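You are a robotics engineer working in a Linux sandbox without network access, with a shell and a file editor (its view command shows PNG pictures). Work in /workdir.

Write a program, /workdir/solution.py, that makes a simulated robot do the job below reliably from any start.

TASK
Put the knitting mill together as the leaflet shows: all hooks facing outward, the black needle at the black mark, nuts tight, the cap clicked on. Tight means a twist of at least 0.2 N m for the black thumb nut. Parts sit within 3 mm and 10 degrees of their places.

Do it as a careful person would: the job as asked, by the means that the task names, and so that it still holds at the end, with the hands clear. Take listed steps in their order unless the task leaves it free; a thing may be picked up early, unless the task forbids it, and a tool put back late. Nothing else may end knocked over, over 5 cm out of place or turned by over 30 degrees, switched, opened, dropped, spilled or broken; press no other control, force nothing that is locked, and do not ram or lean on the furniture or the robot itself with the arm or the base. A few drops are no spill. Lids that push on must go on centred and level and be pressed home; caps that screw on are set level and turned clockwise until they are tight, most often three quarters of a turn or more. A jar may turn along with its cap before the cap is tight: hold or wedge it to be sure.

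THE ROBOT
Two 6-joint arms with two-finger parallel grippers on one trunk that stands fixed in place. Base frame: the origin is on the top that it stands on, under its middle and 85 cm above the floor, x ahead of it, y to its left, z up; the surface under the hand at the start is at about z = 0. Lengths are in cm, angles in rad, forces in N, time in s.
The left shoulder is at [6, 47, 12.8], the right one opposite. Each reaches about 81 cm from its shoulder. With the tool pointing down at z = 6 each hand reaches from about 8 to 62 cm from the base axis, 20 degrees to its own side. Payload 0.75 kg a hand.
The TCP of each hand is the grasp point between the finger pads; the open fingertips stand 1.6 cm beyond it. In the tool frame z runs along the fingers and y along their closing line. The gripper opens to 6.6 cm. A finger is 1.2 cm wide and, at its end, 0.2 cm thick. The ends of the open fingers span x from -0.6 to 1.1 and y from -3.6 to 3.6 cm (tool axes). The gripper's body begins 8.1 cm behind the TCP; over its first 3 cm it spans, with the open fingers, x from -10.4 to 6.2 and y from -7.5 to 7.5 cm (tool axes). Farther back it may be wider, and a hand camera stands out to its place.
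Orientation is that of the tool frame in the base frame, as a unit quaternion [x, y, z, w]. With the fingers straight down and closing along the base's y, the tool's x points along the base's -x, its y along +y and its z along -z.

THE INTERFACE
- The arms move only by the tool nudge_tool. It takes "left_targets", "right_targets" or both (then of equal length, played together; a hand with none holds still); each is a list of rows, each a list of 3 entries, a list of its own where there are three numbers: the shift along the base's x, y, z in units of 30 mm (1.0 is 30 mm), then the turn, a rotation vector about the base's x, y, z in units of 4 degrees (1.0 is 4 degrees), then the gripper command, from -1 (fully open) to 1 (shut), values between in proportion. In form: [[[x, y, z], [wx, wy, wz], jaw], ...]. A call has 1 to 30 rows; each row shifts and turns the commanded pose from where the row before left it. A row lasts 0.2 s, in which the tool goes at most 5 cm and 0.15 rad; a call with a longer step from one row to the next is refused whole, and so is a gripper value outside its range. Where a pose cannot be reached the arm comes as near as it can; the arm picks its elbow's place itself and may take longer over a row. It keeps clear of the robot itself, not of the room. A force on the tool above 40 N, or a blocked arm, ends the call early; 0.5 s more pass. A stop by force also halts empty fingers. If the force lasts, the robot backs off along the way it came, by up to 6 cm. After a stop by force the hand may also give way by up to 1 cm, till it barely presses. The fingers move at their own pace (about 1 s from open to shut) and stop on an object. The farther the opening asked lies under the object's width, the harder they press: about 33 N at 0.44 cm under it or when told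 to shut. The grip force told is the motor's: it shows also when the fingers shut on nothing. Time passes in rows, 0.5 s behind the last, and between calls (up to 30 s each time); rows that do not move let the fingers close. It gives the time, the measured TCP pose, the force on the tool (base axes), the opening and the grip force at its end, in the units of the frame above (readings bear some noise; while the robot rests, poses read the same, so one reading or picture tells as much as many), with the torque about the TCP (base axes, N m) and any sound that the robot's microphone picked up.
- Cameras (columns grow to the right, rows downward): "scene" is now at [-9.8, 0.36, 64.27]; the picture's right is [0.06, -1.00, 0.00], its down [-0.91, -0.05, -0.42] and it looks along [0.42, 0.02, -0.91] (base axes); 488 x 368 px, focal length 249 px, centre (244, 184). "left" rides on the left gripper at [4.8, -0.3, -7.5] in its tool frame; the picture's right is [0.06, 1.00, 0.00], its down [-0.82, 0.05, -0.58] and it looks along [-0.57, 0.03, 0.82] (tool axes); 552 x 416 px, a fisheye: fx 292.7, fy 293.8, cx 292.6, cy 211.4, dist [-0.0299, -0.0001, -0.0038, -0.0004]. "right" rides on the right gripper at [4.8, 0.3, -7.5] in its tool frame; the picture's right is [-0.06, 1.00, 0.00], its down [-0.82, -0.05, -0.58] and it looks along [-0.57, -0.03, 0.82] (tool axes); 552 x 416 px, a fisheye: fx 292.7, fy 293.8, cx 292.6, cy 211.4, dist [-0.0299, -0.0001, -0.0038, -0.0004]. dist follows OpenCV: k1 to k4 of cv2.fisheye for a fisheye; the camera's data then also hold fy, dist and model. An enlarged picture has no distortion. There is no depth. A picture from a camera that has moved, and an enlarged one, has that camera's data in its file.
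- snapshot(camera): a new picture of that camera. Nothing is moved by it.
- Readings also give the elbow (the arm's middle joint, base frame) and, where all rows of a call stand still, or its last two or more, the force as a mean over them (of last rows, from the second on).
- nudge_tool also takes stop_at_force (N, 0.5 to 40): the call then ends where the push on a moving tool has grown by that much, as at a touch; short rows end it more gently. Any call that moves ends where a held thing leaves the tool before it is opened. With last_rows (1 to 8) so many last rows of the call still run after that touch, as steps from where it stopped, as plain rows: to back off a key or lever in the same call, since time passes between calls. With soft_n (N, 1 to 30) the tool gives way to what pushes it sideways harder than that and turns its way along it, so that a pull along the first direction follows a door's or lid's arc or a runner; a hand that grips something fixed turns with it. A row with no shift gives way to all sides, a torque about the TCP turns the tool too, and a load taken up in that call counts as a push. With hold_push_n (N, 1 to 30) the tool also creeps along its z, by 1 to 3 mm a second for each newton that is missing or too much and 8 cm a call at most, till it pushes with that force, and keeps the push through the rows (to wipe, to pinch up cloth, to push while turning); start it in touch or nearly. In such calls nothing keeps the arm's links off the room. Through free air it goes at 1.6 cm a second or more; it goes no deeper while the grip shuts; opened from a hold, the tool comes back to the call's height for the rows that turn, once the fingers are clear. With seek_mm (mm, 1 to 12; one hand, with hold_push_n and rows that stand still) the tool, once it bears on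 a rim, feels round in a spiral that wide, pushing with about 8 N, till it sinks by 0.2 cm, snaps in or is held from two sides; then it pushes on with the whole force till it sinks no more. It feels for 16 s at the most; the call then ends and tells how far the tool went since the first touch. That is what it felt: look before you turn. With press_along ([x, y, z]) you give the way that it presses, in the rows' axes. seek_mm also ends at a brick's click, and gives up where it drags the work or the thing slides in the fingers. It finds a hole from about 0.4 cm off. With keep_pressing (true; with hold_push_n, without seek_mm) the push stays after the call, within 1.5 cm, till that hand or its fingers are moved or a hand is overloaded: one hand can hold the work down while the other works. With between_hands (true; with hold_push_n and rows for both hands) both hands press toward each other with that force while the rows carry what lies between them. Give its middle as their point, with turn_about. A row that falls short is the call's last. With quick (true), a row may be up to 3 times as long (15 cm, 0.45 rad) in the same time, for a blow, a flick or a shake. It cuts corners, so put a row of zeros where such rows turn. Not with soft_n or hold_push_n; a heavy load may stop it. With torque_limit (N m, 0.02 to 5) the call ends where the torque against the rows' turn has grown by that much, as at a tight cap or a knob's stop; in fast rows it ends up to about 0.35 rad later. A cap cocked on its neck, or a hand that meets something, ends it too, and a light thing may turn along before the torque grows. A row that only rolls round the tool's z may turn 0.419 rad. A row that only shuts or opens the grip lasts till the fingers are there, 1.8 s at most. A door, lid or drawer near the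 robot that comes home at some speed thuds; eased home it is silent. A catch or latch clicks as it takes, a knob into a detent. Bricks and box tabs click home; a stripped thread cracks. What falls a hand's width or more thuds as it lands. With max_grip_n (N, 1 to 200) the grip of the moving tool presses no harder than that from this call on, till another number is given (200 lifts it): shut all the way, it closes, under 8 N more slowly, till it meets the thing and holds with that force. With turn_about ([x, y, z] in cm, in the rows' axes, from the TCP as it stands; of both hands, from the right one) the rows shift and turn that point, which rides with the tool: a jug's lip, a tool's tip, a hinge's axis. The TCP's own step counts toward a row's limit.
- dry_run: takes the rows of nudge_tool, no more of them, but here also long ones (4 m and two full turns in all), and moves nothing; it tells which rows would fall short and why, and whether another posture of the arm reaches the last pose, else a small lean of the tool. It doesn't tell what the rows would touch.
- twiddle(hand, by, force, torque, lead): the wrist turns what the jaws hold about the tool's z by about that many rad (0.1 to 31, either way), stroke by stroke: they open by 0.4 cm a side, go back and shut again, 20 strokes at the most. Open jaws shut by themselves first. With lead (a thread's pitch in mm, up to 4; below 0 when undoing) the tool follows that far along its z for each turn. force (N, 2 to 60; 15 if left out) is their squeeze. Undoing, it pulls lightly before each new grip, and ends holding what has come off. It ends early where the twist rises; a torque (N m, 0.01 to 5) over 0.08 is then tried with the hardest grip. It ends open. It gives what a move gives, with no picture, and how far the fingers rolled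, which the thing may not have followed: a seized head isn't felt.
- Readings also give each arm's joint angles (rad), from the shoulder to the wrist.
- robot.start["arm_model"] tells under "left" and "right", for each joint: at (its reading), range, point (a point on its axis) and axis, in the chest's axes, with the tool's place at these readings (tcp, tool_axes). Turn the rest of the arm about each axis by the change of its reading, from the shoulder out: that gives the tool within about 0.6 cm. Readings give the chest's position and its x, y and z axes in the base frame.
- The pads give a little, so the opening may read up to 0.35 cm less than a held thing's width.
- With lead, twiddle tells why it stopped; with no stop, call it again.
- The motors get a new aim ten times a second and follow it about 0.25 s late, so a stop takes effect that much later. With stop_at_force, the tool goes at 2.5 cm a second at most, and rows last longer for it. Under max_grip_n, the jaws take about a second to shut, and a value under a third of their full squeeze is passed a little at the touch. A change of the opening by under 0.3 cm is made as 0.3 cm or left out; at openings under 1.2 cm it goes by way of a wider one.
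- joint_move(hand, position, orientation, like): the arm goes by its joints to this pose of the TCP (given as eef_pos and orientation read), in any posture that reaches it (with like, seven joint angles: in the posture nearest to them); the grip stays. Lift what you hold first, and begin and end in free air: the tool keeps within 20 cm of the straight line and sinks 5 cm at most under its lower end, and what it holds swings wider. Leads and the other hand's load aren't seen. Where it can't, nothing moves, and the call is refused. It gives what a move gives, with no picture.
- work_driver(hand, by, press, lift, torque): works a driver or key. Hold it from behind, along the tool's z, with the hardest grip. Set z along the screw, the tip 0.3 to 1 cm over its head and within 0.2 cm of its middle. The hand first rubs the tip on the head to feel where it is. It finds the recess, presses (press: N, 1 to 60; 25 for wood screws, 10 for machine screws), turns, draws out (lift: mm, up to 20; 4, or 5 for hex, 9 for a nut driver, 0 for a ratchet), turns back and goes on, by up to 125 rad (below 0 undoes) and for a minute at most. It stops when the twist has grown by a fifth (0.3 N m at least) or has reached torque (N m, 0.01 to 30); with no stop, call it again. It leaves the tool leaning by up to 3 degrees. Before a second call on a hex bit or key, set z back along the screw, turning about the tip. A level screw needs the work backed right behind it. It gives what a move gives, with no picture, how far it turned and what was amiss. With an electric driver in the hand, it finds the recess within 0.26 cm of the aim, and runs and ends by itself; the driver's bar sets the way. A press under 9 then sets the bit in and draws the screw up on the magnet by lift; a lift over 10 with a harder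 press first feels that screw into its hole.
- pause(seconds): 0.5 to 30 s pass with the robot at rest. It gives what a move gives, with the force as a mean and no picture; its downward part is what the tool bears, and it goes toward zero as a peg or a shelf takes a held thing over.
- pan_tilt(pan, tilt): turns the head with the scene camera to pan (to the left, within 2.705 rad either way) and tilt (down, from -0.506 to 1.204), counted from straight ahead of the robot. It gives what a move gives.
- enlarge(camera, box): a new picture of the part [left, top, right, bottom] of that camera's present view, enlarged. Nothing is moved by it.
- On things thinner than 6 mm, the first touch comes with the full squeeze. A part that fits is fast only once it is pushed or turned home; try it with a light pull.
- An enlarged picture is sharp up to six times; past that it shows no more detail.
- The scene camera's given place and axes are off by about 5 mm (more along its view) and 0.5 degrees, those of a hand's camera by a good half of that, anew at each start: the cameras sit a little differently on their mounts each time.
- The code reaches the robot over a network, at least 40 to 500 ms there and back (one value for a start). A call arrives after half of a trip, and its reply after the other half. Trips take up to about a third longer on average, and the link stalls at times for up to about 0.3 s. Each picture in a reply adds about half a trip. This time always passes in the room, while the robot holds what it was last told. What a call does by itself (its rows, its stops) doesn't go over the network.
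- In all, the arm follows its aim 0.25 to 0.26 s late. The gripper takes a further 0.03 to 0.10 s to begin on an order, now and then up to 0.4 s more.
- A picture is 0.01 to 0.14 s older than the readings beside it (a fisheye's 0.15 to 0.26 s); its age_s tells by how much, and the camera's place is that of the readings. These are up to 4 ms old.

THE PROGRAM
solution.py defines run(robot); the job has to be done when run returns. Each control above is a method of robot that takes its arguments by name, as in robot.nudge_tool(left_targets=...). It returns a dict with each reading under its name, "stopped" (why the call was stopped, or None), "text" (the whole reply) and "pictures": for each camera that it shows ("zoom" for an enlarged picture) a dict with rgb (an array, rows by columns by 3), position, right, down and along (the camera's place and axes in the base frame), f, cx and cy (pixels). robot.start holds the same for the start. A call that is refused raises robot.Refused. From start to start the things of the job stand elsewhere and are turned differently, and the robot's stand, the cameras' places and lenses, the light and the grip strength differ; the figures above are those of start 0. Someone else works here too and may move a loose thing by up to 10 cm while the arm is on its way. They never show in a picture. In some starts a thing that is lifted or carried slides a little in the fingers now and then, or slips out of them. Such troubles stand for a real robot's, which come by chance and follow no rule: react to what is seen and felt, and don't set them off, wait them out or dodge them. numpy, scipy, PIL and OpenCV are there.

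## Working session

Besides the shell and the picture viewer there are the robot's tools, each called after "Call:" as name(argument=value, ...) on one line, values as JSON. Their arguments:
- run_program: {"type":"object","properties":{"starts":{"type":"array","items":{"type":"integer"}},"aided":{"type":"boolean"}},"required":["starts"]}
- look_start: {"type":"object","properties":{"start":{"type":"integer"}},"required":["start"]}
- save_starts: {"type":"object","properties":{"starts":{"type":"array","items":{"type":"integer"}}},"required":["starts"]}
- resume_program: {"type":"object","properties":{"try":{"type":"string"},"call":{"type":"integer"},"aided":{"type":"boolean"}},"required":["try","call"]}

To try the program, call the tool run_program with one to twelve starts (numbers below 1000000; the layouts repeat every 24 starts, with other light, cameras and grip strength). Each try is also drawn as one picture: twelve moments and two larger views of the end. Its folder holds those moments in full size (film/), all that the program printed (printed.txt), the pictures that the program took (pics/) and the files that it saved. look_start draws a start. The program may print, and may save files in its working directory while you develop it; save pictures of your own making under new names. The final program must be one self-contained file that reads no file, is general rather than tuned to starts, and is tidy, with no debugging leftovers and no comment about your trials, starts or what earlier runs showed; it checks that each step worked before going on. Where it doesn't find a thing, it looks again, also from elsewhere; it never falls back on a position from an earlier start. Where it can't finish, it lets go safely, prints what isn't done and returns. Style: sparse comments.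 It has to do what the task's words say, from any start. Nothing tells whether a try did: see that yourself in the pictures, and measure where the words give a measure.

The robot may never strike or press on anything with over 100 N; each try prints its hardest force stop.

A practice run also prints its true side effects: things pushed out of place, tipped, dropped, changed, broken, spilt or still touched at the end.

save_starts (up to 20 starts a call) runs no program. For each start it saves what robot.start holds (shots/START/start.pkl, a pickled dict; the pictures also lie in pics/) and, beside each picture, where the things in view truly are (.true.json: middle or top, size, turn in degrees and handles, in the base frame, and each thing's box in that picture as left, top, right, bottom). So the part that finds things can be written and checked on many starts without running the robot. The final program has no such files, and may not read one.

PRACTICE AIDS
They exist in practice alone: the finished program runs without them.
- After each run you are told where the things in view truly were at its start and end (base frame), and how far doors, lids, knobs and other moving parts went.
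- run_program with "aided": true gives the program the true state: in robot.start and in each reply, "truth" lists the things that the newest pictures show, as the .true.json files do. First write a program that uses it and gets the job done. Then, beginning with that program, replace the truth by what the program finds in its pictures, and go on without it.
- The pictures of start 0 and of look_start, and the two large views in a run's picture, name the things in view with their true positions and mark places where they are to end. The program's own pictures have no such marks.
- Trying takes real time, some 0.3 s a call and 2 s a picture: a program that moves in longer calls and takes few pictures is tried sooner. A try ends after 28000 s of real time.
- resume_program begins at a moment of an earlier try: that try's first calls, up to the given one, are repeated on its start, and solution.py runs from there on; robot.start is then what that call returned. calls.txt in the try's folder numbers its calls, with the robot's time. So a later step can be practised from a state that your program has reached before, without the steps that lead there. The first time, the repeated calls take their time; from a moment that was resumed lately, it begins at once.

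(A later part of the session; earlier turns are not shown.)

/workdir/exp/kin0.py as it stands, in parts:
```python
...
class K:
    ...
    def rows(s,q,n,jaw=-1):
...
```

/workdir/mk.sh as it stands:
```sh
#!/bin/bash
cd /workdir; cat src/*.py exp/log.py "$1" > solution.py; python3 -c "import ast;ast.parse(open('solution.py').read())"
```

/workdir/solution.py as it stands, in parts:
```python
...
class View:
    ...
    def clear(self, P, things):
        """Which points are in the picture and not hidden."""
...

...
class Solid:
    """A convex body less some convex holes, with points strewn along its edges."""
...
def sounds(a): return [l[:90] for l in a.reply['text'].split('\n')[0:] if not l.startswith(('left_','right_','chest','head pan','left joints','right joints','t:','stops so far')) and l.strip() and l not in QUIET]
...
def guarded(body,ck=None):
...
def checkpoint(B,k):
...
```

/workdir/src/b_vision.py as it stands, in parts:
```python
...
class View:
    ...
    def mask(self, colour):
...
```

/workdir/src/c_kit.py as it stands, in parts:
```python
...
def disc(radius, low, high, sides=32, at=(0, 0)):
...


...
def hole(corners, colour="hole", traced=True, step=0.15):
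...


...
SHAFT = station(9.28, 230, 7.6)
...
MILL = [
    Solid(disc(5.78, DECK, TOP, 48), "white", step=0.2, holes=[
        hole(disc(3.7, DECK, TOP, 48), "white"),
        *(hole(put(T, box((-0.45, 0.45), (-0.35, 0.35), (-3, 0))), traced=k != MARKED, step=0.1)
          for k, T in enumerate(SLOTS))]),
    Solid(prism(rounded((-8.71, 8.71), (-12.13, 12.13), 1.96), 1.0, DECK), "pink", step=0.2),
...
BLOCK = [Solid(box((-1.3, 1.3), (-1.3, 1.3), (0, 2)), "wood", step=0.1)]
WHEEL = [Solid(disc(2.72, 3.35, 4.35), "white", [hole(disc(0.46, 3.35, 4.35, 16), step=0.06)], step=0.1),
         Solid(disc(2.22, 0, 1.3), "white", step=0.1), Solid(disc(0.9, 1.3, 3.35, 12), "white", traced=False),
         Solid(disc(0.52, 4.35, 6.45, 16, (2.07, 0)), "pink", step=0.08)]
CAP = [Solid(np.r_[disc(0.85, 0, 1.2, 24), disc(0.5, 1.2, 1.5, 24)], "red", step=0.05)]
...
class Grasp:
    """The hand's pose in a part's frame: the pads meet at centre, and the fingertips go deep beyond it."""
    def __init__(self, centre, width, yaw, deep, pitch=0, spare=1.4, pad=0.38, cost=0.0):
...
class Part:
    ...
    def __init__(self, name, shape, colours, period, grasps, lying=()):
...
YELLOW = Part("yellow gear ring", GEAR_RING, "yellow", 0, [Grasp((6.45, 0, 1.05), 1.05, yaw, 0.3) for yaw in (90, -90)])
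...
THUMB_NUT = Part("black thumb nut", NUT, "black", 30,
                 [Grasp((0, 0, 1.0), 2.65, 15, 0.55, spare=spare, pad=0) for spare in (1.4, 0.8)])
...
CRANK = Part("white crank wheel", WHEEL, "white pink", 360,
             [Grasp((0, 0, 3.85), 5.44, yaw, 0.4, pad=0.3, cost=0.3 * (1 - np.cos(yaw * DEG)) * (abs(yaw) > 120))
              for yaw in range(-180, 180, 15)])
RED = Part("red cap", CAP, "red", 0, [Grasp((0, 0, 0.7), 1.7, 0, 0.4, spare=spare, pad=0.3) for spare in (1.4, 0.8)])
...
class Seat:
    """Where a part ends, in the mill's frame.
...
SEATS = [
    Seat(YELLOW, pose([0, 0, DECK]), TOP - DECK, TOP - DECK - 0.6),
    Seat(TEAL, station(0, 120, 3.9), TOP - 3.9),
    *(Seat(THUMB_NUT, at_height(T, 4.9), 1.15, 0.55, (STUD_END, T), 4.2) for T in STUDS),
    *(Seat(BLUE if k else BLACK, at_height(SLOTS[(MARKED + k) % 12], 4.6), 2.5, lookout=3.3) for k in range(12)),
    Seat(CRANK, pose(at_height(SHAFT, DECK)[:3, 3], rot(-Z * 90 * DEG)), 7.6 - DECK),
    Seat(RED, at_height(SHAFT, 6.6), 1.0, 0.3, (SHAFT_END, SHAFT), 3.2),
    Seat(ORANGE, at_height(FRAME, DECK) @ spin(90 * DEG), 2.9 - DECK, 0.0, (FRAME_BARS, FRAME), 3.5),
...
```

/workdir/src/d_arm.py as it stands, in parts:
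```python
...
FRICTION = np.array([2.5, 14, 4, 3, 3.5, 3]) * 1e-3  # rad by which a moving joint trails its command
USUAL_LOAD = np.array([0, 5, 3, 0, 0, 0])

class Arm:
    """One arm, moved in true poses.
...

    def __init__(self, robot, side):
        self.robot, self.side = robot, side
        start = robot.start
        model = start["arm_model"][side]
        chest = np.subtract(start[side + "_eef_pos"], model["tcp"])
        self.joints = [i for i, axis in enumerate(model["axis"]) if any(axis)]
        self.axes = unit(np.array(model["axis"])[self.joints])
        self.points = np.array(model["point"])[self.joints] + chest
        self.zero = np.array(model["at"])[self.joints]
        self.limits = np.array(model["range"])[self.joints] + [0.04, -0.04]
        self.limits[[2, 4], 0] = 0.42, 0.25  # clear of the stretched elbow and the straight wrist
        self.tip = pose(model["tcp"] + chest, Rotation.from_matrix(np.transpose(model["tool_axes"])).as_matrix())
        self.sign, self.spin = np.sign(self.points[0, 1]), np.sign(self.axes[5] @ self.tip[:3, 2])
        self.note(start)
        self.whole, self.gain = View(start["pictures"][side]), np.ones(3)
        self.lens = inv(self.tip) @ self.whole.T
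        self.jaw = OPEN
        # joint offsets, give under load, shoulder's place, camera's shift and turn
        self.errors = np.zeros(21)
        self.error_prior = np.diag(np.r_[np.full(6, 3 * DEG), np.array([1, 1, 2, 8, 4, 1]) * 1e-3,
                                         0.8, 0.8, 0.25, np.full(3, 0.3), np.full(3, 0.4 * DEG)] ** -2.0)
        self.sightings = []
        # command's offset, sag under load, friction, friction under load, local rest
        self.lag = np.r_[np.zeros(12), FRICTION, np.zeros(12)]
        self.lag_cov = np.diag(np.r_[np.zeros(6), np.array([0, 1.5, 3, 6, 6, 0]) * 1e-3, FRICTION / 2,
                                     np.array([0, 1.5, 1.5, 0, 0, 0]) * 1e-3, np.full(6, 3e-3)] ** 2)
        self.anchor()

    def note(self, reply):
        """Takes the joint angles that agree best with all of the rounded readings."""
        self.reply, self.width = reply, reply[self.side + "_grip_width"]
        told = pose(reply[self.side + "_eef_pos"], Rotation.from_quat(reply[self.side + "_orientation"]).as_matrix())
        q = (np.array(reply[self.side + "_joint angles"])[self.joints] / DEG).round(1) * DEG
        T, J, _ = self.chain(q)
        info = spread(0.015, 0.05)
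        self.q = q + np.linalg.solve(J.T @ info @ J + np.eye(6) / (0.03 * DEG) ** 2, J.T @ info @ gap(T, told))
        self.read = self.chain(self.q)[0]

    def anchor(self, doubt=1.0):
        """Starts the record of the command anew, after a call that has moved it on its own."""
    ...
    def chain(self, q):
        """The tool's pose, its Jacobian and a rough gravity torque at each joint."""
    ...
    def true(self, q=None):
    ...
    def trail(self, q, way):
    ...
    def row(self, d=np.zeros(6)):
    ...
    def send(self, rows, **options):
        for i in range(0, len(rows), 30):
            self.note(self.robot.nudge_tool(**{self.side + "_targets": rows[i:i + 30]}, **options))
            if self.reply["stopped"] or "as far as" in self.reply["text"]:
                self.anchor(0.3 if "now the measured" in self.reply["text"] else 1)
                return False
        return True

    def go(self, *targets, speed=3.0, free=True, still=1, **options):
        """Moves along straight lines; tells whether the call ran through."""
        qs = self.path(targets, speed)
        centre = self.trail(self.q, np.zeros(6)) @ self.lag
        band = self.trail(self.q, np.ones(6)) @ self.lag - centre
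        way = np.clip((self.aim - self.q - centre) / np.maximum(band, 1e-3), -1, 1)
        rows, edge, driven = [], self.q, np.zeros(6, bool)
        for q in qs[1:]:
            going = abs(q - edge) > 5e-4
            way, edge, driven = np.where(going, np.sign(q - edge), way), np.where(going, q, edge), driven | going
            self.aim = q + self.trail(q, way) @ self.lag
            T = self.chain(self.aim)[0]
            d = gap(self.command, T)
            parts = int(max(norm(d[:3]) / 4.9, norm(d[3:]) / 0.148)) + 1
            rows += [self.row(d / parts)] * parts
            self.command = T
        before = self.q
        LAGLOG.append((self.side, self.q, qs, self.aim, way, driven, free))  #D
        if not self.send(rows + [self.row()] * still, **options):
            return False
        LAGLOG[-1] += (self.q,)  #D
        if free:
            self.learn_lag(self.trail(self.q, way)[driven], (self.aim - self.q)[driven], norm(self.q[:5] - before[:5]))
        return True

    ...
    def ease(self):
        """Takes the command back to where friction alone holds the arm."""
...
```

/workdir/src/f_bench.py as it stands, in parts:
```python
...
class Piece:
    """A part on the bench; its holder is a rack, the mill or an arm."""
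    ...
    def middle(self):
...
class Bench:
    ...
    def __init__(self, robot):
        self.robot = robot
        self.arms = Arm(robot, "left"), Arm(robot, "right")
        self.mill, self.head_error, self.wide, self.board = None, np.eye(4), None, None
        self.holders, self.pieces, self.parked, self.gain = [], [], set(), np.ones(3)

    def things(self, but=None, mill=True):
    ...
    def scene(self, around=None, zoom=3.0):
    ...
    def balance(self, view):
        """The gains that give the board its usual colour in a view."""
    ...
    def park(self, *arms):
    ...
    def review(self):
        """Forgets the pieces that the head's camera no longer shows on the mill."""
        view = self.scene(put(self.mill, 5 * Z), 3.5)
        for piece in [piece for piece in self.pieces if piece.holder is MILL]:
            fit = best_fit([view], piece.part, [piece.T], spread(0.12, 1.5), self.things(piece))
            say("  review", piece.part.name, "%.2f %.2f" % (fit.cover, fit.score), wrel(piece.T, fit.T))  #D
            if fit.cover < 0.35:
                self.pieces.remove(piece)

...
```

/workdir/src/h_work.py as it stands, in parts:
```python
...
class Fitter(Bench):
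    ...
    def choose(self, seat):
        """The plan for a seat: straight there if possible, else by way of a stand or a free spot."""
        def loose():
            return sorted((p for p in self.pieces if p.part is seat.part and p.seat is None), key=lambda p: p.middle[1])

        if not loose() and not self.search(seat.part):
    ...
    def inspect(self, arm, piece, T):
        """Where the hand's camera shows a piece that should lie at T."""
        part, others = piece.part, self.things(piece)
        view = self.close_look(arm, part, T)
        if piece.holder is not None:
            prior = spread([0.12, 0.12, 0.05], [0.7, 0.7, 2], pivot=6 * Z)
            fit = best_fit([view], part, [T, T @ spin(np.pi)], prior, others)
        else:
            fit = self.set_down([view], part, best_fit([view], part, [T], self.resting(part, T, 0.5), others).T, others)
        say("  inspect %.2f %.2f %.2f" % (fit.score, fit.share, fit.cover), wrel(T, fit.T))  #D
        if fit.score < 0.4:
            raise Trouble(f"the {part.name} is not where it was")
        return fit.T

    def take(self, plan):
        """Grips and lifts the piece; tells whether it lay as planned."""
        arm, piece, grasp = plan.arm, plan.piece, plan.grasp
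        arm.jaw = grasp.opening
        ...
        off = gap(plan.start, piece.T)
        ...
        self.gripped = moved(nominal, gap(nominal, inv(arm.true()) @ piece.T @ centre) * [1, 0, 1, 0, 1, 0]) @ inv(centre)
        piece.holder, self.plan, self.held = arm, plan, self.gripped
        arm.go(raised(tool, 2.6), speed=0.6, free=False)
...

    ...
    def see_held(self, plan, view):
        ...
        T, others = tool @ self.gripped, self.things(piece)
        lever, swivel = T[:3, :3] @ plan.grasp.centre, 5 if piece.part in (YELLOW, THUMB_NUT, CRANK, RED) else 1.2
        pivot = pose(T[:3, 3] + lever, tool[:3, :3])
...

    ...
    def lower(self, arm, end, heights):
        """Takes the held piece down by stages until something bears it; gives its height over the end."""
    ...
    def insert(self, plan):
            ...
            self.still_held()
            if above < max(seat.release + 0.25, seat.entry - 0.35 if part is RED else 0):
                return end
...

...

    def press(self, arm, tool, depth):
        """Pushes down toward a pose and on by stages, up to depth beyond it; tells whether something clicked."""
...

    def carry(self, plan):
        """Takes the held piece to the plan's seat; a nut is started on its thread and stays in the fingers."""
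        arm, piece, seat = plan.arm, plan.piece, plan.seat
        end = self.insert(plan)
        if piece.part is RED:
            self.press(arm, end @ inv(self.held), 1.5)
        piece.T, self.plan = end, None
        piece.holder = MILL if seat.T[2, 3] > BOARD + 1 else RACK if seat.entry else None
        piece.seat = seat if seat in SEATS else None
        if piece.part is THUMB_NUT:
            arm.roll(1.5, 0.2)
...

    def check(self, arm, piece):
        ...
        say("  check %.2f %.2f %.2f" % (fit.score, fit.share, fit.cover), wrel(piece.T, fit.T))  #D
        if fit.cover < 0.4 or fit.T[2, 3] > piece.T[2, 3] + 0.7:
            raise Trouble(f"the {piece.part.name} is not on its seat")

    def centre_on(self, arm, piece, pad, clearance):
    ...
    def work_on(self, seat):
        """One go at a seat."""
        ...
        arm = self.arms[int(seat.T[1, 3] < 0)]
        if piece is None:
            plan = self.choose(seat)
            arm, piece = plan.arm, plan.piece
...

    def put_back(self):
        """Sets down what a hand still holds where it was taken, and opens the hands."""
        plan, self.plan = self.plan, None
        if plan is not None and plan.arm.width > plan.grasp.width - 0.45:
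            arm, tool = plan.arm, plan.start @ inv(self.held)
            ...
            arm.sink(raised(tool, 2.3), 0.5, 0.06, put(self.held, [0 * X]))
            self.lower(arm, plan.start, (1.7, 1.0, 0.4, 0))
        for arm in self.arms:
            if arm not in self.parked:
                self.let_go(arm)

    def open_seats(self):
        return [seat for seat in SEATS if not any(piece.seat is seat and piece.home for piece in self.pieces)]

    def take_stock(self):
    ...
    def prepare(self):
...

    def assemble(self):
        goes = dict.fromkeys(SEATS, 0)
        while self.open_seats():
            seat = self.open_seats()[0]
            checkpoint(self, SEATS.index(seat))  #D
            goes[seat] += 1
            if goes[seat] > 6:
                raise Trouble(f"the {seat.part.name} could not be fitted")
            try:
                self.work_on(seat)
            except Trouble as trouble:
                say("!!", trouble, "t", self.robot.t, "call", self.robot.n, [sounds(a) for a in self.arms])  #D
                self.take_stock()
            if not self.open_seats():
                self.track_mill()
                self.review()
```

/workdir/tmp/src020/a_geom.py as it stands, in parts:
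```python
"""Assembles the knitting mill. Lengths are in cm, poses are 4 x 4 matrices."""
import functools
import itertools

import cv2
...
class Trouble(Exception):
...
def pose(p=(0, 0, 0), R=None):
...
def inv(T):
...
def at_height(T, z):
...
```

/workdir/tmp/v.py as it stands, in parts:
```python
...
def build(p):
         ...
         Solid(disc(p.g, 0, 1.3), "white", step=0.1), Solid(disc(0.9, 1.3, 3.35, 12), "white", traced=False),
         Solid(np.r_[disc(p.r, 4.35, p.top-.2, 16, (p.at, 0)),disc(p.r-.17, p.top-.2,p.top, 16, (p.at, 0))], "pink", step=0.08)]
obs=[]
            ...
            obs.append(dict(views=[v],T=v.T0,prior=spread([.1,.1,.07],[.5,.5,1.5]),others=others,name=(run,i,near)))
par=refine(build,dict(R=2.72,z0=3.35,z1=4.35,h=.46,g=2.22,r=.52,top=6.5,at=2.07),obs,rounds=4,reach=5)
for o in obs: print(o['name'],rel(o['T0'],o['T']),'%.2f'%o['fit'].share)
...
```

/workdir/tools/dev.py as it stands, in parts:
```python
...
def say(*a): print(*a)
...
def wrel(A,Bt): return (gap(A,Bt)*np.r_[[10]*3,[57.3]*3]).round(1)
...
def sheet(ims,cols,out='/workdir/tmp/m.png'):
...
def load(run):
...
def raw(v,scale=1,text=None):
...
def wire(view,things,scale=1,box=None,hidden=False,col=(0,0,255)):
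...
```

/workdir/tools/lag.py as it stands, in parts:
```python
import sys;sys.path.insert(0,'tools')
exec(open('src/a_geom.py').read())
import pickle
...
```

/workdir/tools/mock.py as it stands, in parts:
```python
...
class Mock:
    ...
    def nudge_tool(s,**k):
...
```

View /workdir/tmp/m.png

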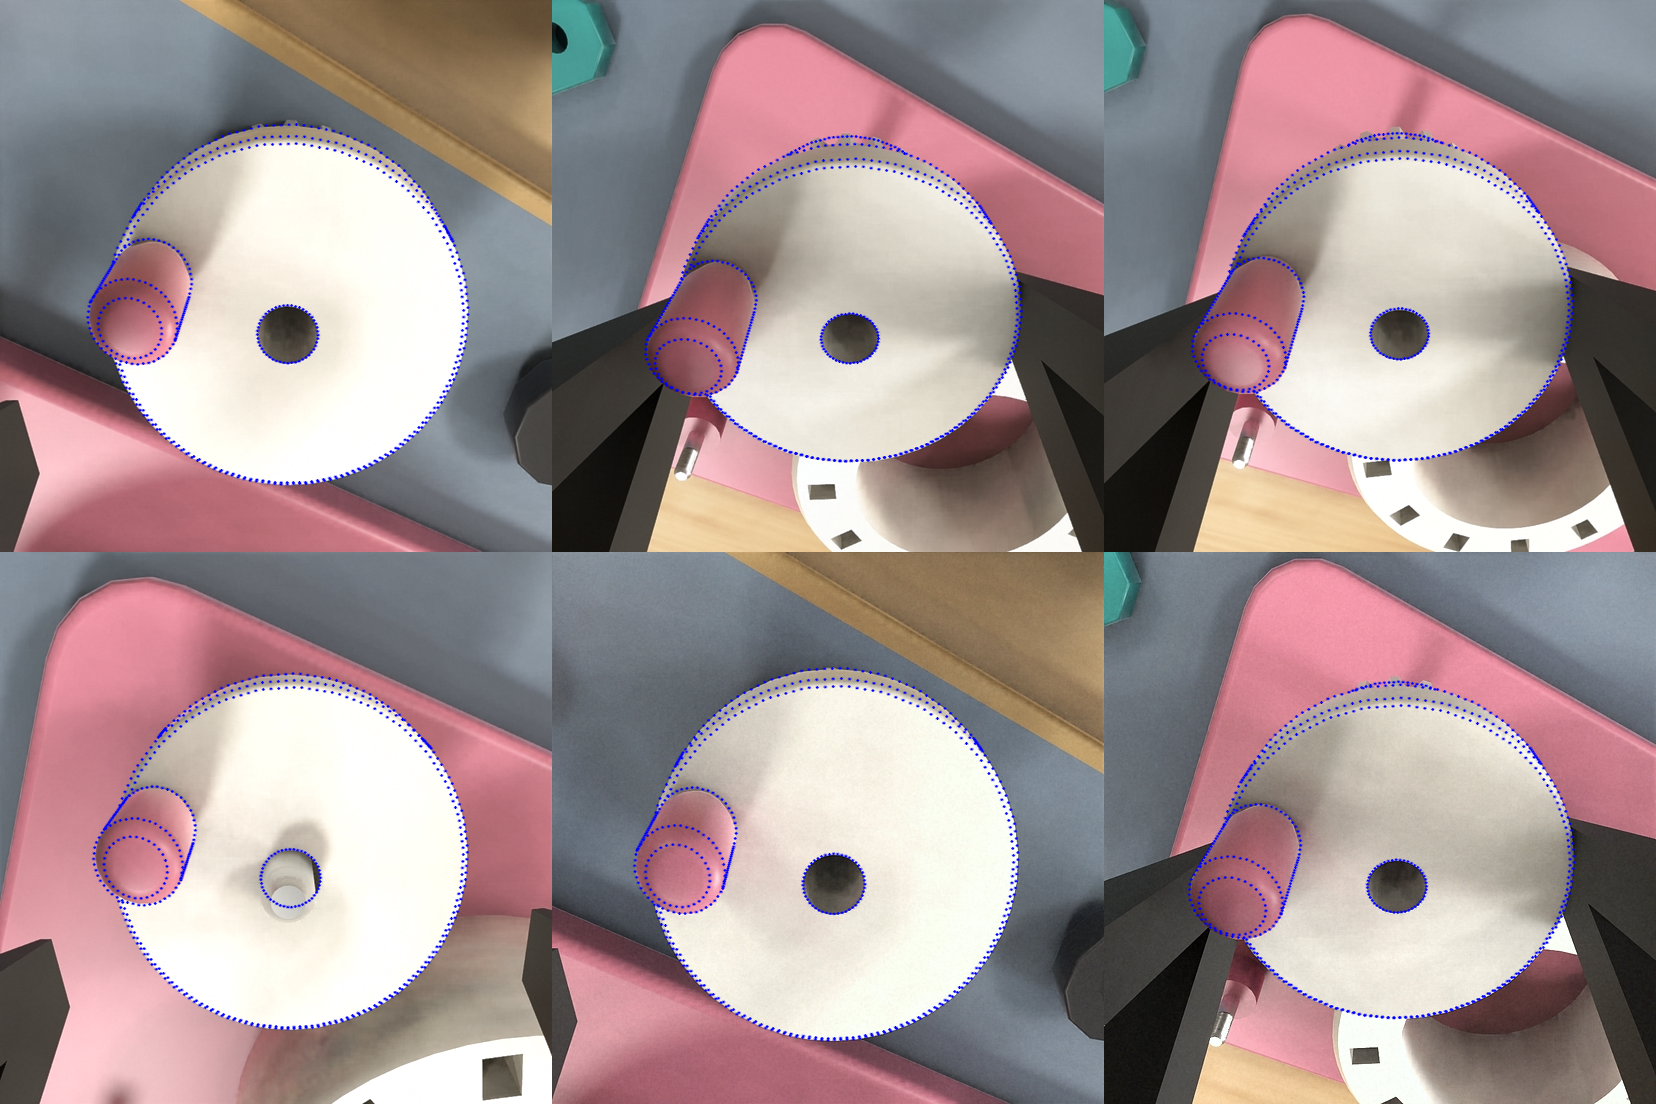

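```bash
cd /workdir; python3 - <<'E'
s=open('tmp/v.py').read()
s=s.replace("disc(p.r, 4.35, p.top-.2","disc(p.r, p.z1, p.top-.2").replace("dict(R=2.72,z0=3.35,z1=4.35,h=.46,g=2.22,r=.52,top=6.5,at=2.07),obs,","dict(R=2.7,z0=3.4,z1=4.4,h=.46,g=2.22,r=.55,top=6.6,at=2.1),obs,fixed=('R','top'),").replace("rounds=4","rounds=6")
open('tmp/v.py','w').write(s)
E
python3 tmp/v.py
```

```text
round 0 rms 0.539 bias px 0.18 step 0.079
round 1 rms 0.537 bias px 0.09 step 0.038
round 2 rms 0.526 bias px 0.03 step 0.026
round 3 rms 0.536 bias px 0.00 step 0.030
round 4 rms 0.532 bias px -0.03 step 0.019
round 5 rms 0.527 bias px -0.03 step 0.008
z0=3.600(13), z1=4.559(7), h=0.456(2), g=2.089(8), r=0.558(1), at=2.103(2)
('021_start12', 26, False) [ 0.2  0.2 -1.3 -0.4 -0.5  0.1] 0.74
('021_start12', 28, True) [-0.3  0.9 -0.9  1.2 -0.1  4.6] 0.58
('021_start12', 30, True) [ 0.  -0.1 -0.4  0.5 -0.   1.8] 0.56
('021_start12', 31, False) [-0.2  0.4 -2.2  0.6  0.3 -1. ] 0.70
('021_start0', 26, False) [ 0.5  0.1 -0.6 -0.2 -0.5  0.9] 0.78
('021_start0', 28, True) [ 0.2 -0.1 -0.1  1.   0.2  4.3] 0.68
('021_start0', 30, True) [ 0.2 -0.5 -0.2 -0.2 -0.2  0.2] 0.65
('021_start0', 31, False) [ 0.1 -0.5 -1.9  0.7  0.3 -0.8] 0.73
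('020_start6', 162, False) [-0.7  0.9 -0.3 -0.3  0.1 -0.8] 0.71
('020_start6', 164, True) [-0.4  1.2  0.1  0.3  0.2 -0.6] 0.63
('020_start6', 166, True) [-0.4  0.6 -0.2  0.1  0.2 -1.1] 0.63
('020_start6', 167, False) [-0.1  0.1 -0.1  0.1  0.2 -1.5] 0.63
```

```bash
cd /workdir; python3 - <<'E'
def sub(f,*pairs):
    s=open(f).read()
    for a,b in zip(pairs[::2],pairs[1::2]):
        assert s.count(a)==1,(f,a,s.count(a))
        s=s.replace(a,b)
    open(f,'w').write(s)
open('tools/sub.py','w').write('''def sub(f,*pairs):
    s=open(f).read()
    for a,b in zip(pairs[::2],pairs[1::2]):
        assert s.count(a)==1,(f,a,s.count(a))
        s=s.replace(a,b)
    open(f,'w').write(s)
''')
sub('src/a_geom.py','import functools\nimport itertools\n','import contextlib\nimport functools\nimport itertools\nimport re\n')
sub('src/c_kit.py','''WHEEL = [Solid(disc(2.72, 3.35, 4.35), "white", [hole(disc(0.46, 3.35, 4.35, 16), step=0.06)], step=0.1),
         Solid(disc(2.22, 0, 1.3), "white", step=0.1), Solid(disc(0.9, 1.3, 3.35, 12), "white", traced=False),
         Solid(disc(0.52, 4.35, 6.45, 16, (2.07, 0)), "pink", step=0.08)]''',
'''WHEEL = [Solid(np.r_[disc(2.7, 3.47, 4.37), disc(2.62, 4.37, 4.45)], "white",
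               [hole(disc(0.46, 3.47, 4.45, 16), step=0.06)], step=0.1),
         Solid(disc(2.15, 0, 1.3), "white", step=0.1), Solid(disc(0.9, 1.3, 3.47, 12), "white", traced=False),
         Solid(np.r_[disc(0.55, 4.45, 6.37, 16, (2.1, 0)), disc(0.38, 6.37, 6.57, 16, (2.1, 0))], "pink", step=0.08)]''',
'Grasp((0, 0, 3.85), 5.44,','Grasp((0, 0, 3.92), 5.4,',
'Seat(RED, at_height(SHAFT, 6.6), 1.0, 0.3,','Seat(RED, at_height(SHAFT, 6.7), 0.9, 0.3,')
sub('src/d_arm.py','USUAL_LOAD =','GIVE = np.array([1, 4, 1, 0, 0, 0]) * 1e-3  # rad by which it trails for each N m\nUSUAL_LOAD =',
'''    def __init__(self, robot, side):
        self.robot, self.side = robot, side''','''    def __init__(self, robot, side, sounds):
        self.robot, self.side, self.sounds = robot, side, sounds''',
'''        told = pose(''','''        self.sounds += re.findall("snap|pop", str(reply.get("heard")))
        told = pose(''',
'''            self.note(self.robot.nudge_tool(**{self.side + "_targets": rows[i:i + 30]}, **options))
''','''            try:
                self.note(self.robot.nudge_tool(**{self.side + "_targets": rows[i:i + 30]}, **options))
            except self.robot.Refused as refusal:
                self.anchor()
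                raise Trouble(f"a move was refused: {refusal}") from refusal
            self.reply.get("heard") and say("   HEARD", self.reply["heard"])  #D
''',
'still=1, **options):\n        """Moves along straight lines; tells','still=1, push=0.0):\n        """Moves along straight lines, pushing down with push N; tells',
'''            self.aim = q + self.trail(q, way) @ self.lag
            T =''','''            self.aim = q + self.trail(q, way) @ self.lag - GIVE * self.chain(q)[1][2] * push / 100
            T =''',
'if not self.send(rows + [self.row()] * still, **options):','if not self.send(rows + [self.row()] * still):')
sub('src/f_bench.py','''        self.robot = robot
        self.arms = Arm(robot, "left"), Arm(robot, "right")''','''        self.robot, self.sounds = robot, []
        self.arms = Arm(robot, "left", self.sounds), Arm(robot, "right", self.sounds)''')
s=open('src/h_work.py').read()
press=s[s.index('    def press('):s.index('    def carry(')]
tail=s[s.index('    def assemble('):]
sub('src/h_work.py',
'(YELLOW, THUMB_NUT, CRANK, RED)','(YELLOW, THUMB_NUT, RED)',
press,'''    def clicked(self):
        return self.sounds[-1:] == ["snap"]

    def click_on(self, arm, tool):
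        """Presses the held cap down, harder by steps, until it is heard to snap on and stays on."""
        for _ in range(3):
            for force in range(4, 37, 4):
                if self.clicked() or not arm.go(tool, free=False, still=3, push=force):
                    break
                say("   press", force, wrel(tool, arm.true()), arm.reply[arm.side + "_wrist_force"])  #D
            arm.ease()
            if self.clicked():
                return
        raise Trouble("the cap does not click on")

''',
'''        end = self.insert(plan)
        if piece.part is RED:
            self.press(arm, end @ inv(self.held), 1.5)
''','''        if piece.part is RED:
            self.sounds.clear()
        end = self.insert(plan)
        if piece.part is RED:
            self.click_on(arm, end @ inv(self.held))
''',
'''            if above < max(seat.release + 0.25, seat.entry - 0.35 if part is RED else 0):''',
'''            if above < seat.release + 0.25:''',
'''            return sorted((p for p in self.pieces if p.part is seat.part and p.seat is None), key=lambda p: p.middle[1])
''','''            free = sorted((p for p in self.pieces if p.part is seat.part and p.seat is None), key=lambda p: p.middle[1])
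            return [p for p in self.pieces if p.seat is seat] or free
''',
'''        piece.holder, self.plan, self.held = arm, plan, self.gripped''','''        piece.holder, piece.seat, self.plan, self.held = arm, None, plan, self.gripped''',
'''        if fit.cover < 0.4 or fit.T[2, 3] > piece.T[2, 3] + 0.7:
''','''        if fit.cover < 0.4 or fit.T[2, 3] > piece.T[2, 3] + 0.7:
            piece.T = fit.T
''',
'''        if piece is None:
            plan = self.choose(seat)''','''        if piece is None or seat.part is not THUMB_NUT:
            plan = self.choose(seat)''',
'''        plan, self.plan = self.plan, None
        if plan is not None''','''        plan = self.plan
        if plan is not None''',
'''            self.lower(arm, plan.start, (1.7, 1.0, 0.4, 0))
''','''            self.lower(arm, plan.start, (1.7, 1.0, 0.4, 0))
        self.plan = None
''',
'''        return [seat for seat in SEATS if not any(piece.seat is seat and piece.home for piece in self.pieces)]''',
'''        done = [piece.seat for piece in self.pieces if piece.home and (piece.part is not RED or self.clicked())]
        return [seat for seat in SEATS if seat not in done]''',
tail,'''    def assemble(self):
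        goes, sure = dict.fromkeys(SEATS, 0), True
        while self.open_seats():
            seat = self.open_seats()[0]
            checkpoint(self, SEATS.index(seat))  #D
            goes[seat] += 1
            if goes[seat] > 8:
                raise Trouble(f"the {seat.part.name} could not be fitted")
            try:
                if sure:
                    self.work_on(seat)
                if not sure or not self.open_seats():
                    self.take_stock()
                sure = True
            except Trouble as trouble:
                say("!!", trouble, "t", self.robot.t, "call", self.robot.n, [sounds(a) for a in self.arms])  #D
                sure = False


def run(robot):
    fitter = Fitter(robot)
    try:
        fitter.prepare()
        fitter.assemble()
    except Trouble as trouble:
        print(f"Stopped because {trouble}.")
        with contextlib.suppress(Trouble):
            fitter.put_back()
            fitter.park(*fitter.arms)
    left = [seat.part.name for seat in fitter.open_seats()]
    print("Not fitted: " + ", ".join(left) if left else "The mill is put together.")
''')
E
sed -i 's/goes\[seat\] > 8/goes[seat] > 10/' src/h_work.py
cat > exp/e22.py <<'E'
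def body(B,robot):
    B.prepare()
    B.assemble()
    say('DONE',len(B.open_seats()),'t',robot.t,'calls',robot.n)
    B.scene();B.scene(B.mill[:3,3]+4*Z,4)
run=guarded(body)
E
cat > tmp/rev.py <<'E'
exec(open('/workdir/tools/dev.py').read())
class R: pass
V,e=load('020_start6');rb=R();rb.start=pickle.load(open('shots/6/start.pkl','rb'));B=Fitter(rb);B.mill=e['mill']
print(len(V),[v.tag for v in V[-3:]])
B.scene=lambda *a:V[-1]
for s in SEATS:
    p=Piece(s.part,B.mill@s.T,MILL);p.seat=s;B.pieces.append(p)
B.review();print(len(B.pieces))
V,e=load('021_start0');B.mill=e['mill'];B.scene=lambda *a:V[-1];B.pieces=[]
for s in SEATS:
    p=Piece(s.part,B.mill@s.T,MILL);p.seat=s;B.pieces.append(p)
B.review();print(len(B.pieces))
E
python3 tmp/rev.py; ./mk.sh exp/e22.py; python3 -c "exec(open('solution.py').read())"
```

```text
206 ['green yarn guide', 'scene', 'scene']
  review yellow gear ring 0.41 0.36 [ 0.4 -0.5  0.1  0.2  0.1  0.1]
  review teal clamp ring 0.52 0.51 [ 0.9 -0.5  0.5 -0.2 -0.3  0.1]
  review black thumb nut 0.80 0.69 [ 0.3 -0.8  0.5 -0.2  0.  -0.3]
  review black thumb nut 0.87 0.77 [-0.1 -0.2 -0.1  0.2  0.1 -0.3]
  review black needle 0.52 0.39 [-0.4 -0.1 -0.2  0.1 -0.7  0.3]
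  review blue needle 0.07 0.26 [-0.4 -0.1 -0.2  0.  -0.7 -0.1]
  review blue needle 0.30 0.27 [ 0.2  0.2  0.1 -0.1  0.5  0.1]
  review blue needle 0.22 0.25 [-0.3 -0.3 -0.2 -0.1 -0.4 -0. ]
  review blue needle 0.04 0.21 [-0.2 -0.3 -0.1 -0.4 -0.2  0.1]
  review blue needle 0.11 0.15 [-0.  -0.3 -0.   0.2 -0.   0. ]
  review blue needle 0.12 0.17 [-0.  -0.1 -0.   0.1 -0.   0. ]
  review blue needle 0.10 0.10 [ 0.  -0.3  0.   0.6  0.1  0. ]
  review blue needle 0.18 0.35 [-0.  -0.1 -0.  -0.1 -0.5 -0.1]
  review blue needle 0.32 0.43 [-0.4 -0.3 -0.3 -0.2 -0.7  0.1]
  review blue needle 0.16 0.16 [-0.  -0.  -0.  -0.6 -0.2  0.1]
  review blue needle 0.07 0.20 [-0.5  0.1 -0.3 -0.3 -0.7  0.1]
  review white crank wheel 0.67 0.61 [ 0.2 -0.2 -0.1  0.5 -0.4  0.6]
  review red cap 0.59 0.75 [ 0.1 -0.5  0.   0.2 -0.2  0. ]
  review orange row counter 0.38 0.42 [ 2.7  0.3  1.7 -0.4  0.4  0.1]
  review green yarn guide 0.77 0.85 [-0.3 -0.7 -0.4 -0.1 -0.5 -0.1]
9
  review yellow gear ring 0.00 0.00 [0. 0. 0. 0. 0. 0.]
  review teal clamp ring 0.00 0.00 [0. 0. 0. 0. 0. 0.]
  review black thumb nut 0.03 0.03 [ 0.3  0.5  0.2 -0.2  0.2 -0. ]
  review black thumb nut 0.03 0.03 [-0.7 -0.4 -0.4  0.2 -0.3  0. ]
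  review black needle 0.11 0.08 [-0.   0.8 -0.  -0.9 -0.  -0.2]
  review blue needle 0.00 0.01 [-0.  -0.3 -0.   0.4 -0.  -0. ]
  review blue needle 0.00 0.00 [0. 0. 0. 0. 0. 0.]
  review blue needle 0.00 0.01 [-0.3  0.6 -0.2 -0.9 -0.4  0. ]
  review blue needle 0.00 0.01 [ 0.7 -0.   0.5 -0.1  1.3  0. ]
  review blue needle 0.00 0.00 [0. 0. 0. 0. 0. 0.]
  review blue needle 0.00 0.00 [0. 0. 0. 0. 0. 0.]
  review blue needle 0.00 0.00 [ 0.  0.  0.  0.  0. -0.]
  review blue needle 0.00 0.01 [ 0.  -0.3 -0.   0.3  0.   0. ]
  review blue needle 0.00 0.03 [-0.2  0.7 -0.1 -1.1 -0.3 -0.1]
  review blue needle 0.00 0.00 [0. 0. 0. 0. 0. 0.]
  review blue needle 0.00 0.01 [-0.   0.4 -0.  -0.4 -0.   0. ]
  review white crank wheel 0.54 0.62 [ 0.6  1.2 -0.4  0.9 -1.3 -0.3]
  review red cap 0.72 0.83 [ 0.4  0.6  0.  -0.2 -0.2 -0. ]
  review orange row counter 0.00 0.00 [0. 0. 0. 0. 0. 0.]
  review green yarn guide 0.00 0.00 [0. 0. 0. 0. 0. 0.]
2
```

```bash
cd /workdir; cat > tmp/rev.py <<'E'
exec(open('/workdir/tools/dev.py').read())
class R: pass
V,e=load('020_start6');rb=R();rb.start=pickle.load(open('shots/6/start.pkl','rb'));B=Fitter(rb);B.mill=e['mill']
for s in SEATS:
    p=Piece(s.part,B.mill@s.T,MILL);p.seat=s;B.pieces.append(p)
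g=B.balance(V[-2]);print(g)
v=V[-1];v.rgb=np.minimum(v.rgb*g,1).astype(np.float32)
th=B.things()
m=v.mask('blue')
sheet([raw(v,2),wire(v,th[1:],2),cv2.resize(np.repeat((m*255).astype(np.uint8)[...,None],3,2),None,fx=2,fy=2)],2)
B.scene=lambda *a:v
B.review();print(len(B.pieces))
E
python3 tmp/rev.py
```

```text
[0.953 1.    1.008]
  review yellow gear ring 0.50 0.43 [ 0.1 -0.8  0.   0.5 -0.1  0.1]
  review teal clamp ring 0.56 0.58 [ 1.2 -0.4  0.3 -0.1 -0.8  0. ]
  review black thumb nut 0.86 0.72 [ 0.3 -0.8  0.5 -0.2  0.  -0.3]
  review black thumb nut 0.91 0.79 [-0.1 -0.2 -0.1  0.2  0.1 -0.3]
  review black needle 0.52 0.38 [-0.4 -0.1 -0.2  0.1 -0.7  0.3]
  review blue needle 0.26 0.38 [-0.4 -0.1 -0.2  0.  -0.7 -0.1]
  review blue needle 0.59 0.47 [-0.2  0.1 -0.1 -0.3 -0.4 -0. ]
  review blue needle 0.57 0.49 [-0.3 -0.3 -0.2 -0.3 -0.4  0.2]
  review blue needle 0.29 0.37 [-0.2 -0.4 -0.1 -0.5 -0.1  0.1]
  review blue needle 0.34 0.29 [-0.  -0.3 -0.   0.  -0.  -0. ]
  review blue needle 0.39 0.47 [-0.  -0.2 -0.  -0.  -0.   0. ]
  review blue needle 0.38 0.38 [ 0.1 -0.7  0.  -0.3  0.   0. ]
  review blue needle 0.53 0.63 [ 0.  -0.3 -0.  -0.2 -0.5 -0.1]
  review blue needle 0.56 0.57 [-0.4 -0.3 -0.3 -0.2 -0.7  0.1]
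  review blue needle 0.45 0.36 [-0.2 -0.1 -0.1 -0.4 -0.5  0. ]
  review blue needle 0.31 0.30 [-0.4 -0.1 -0.3 -0.5 -0.7  0.1]
  review white crank wheel 0.71 0.65 [ 0.2 -0.2  0.   0.6 -0.6  0.5]
  review red cap 0.52 0.71 [ 0.1 -0.5  0.   0.2 -0.2  0. ]
  review orange row counter 0.36 0.41 [ 2.7  0.3  1.7 -0.4  0.4  0.1]
  review green yarn guide 0.90 0.91 [-0.3 -0.7 -0.4 -0.1 -0.5 -0. ]
16
```

View /workdir/tmp/m.png

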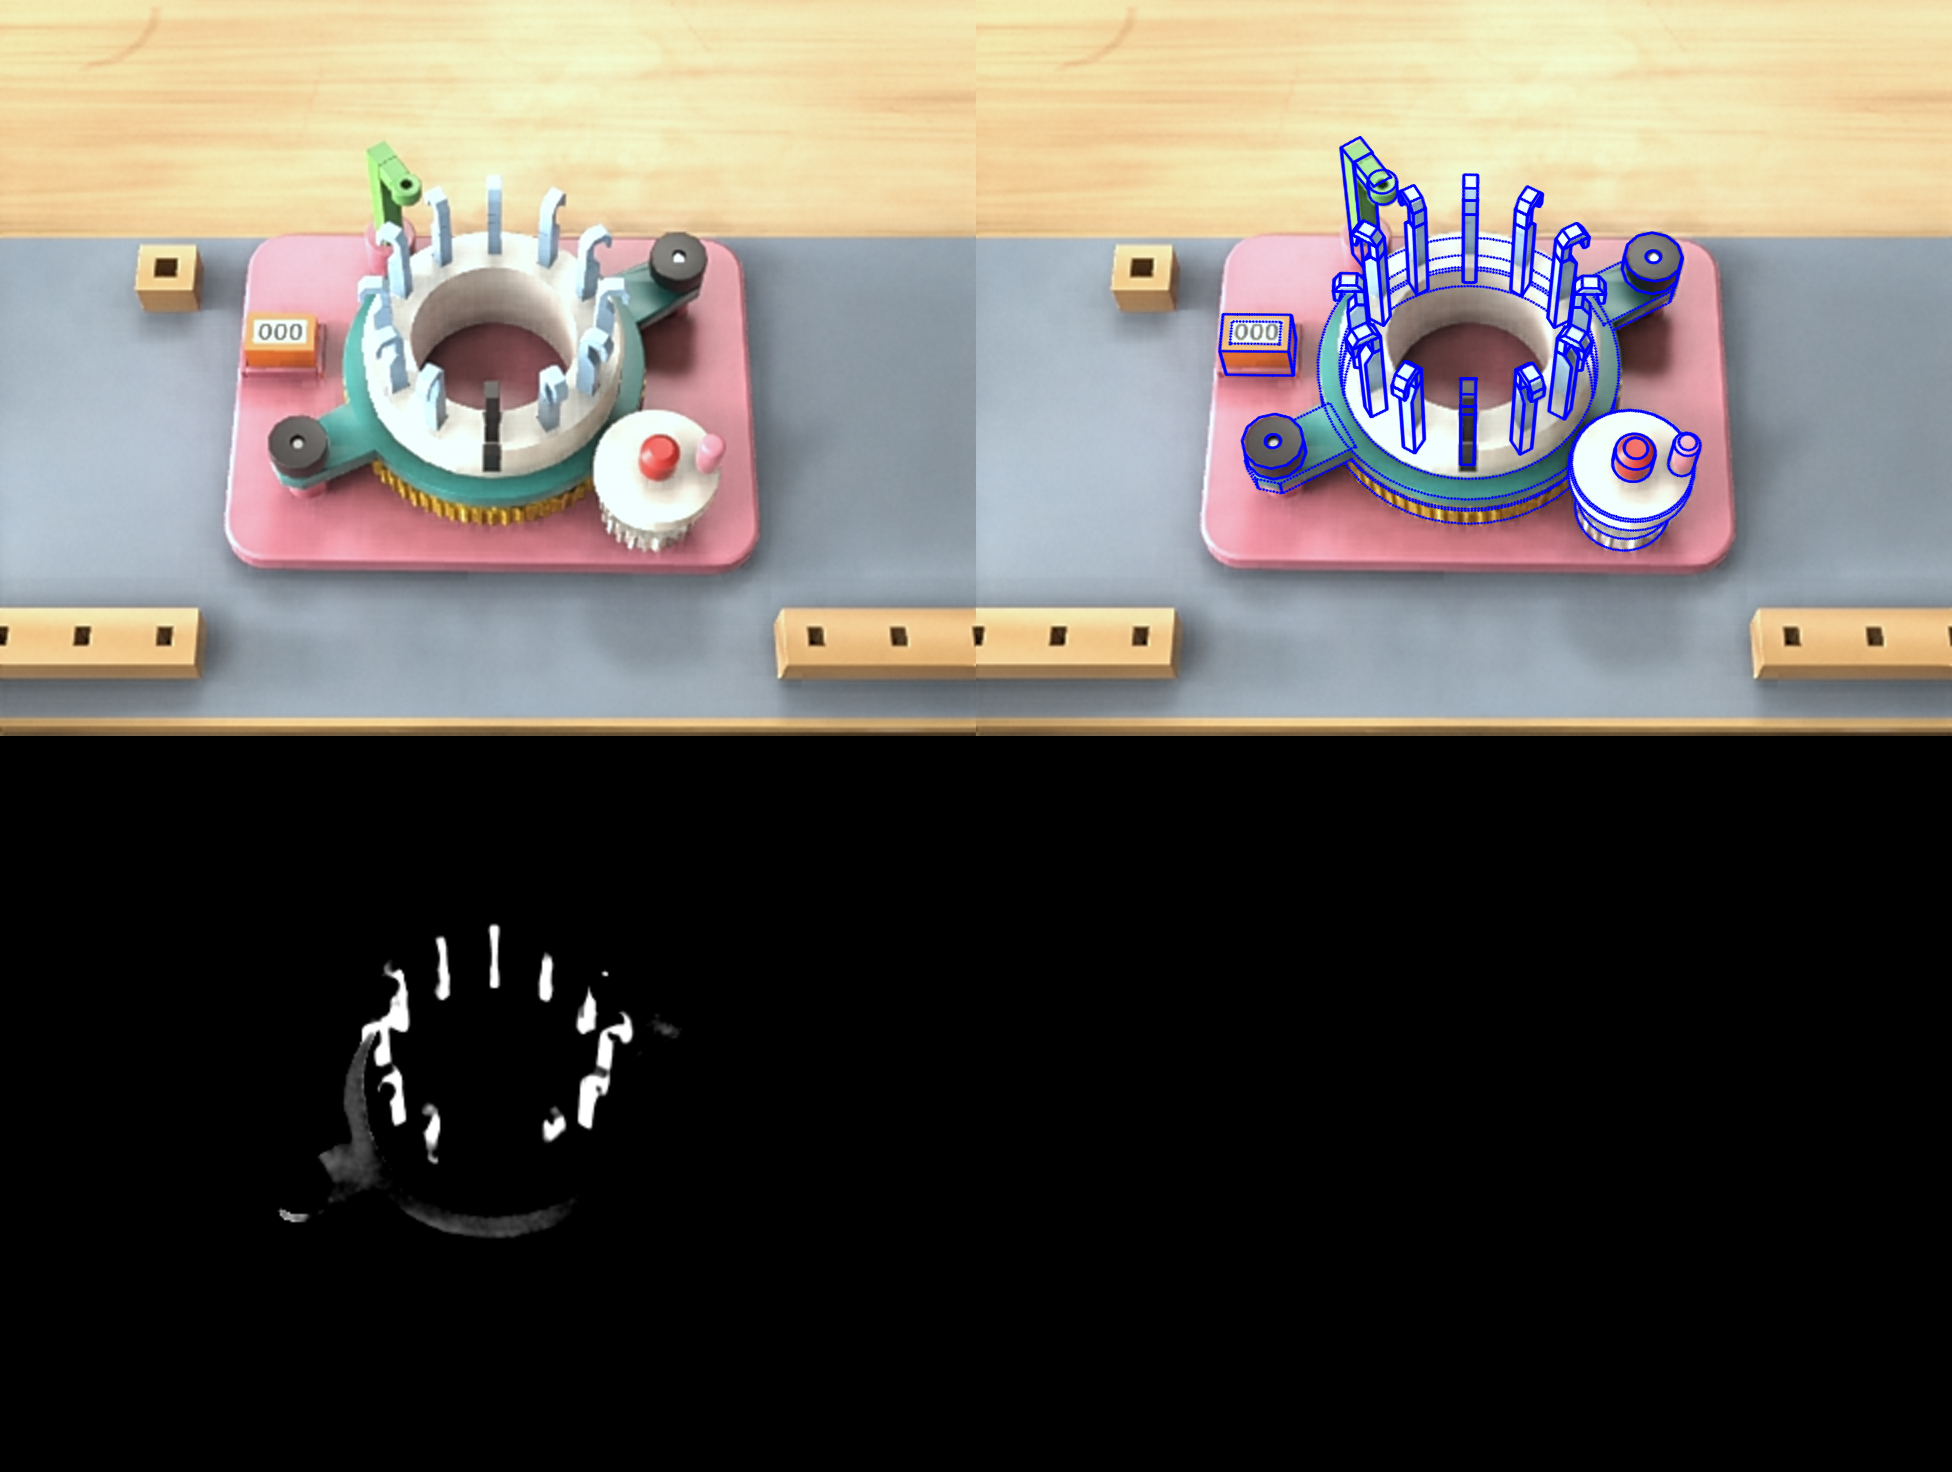

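```bash
cd /workdir; python3 - <<'E'
exec(open('tools/sub.py').read())
sub('src/f_bench.py','if fit.cover < 0.35:','if fit.cover < (0.25 if "black" in piece.part.colours else 0.05):')
sub('src/h_work.py','''        if fit.score < 0.4:
''','''        if fit.score < 0.4:
            self.pieces.remove(piece)
''')
E
./mk.sh exp/e22.py
```

```text
(no output)
```

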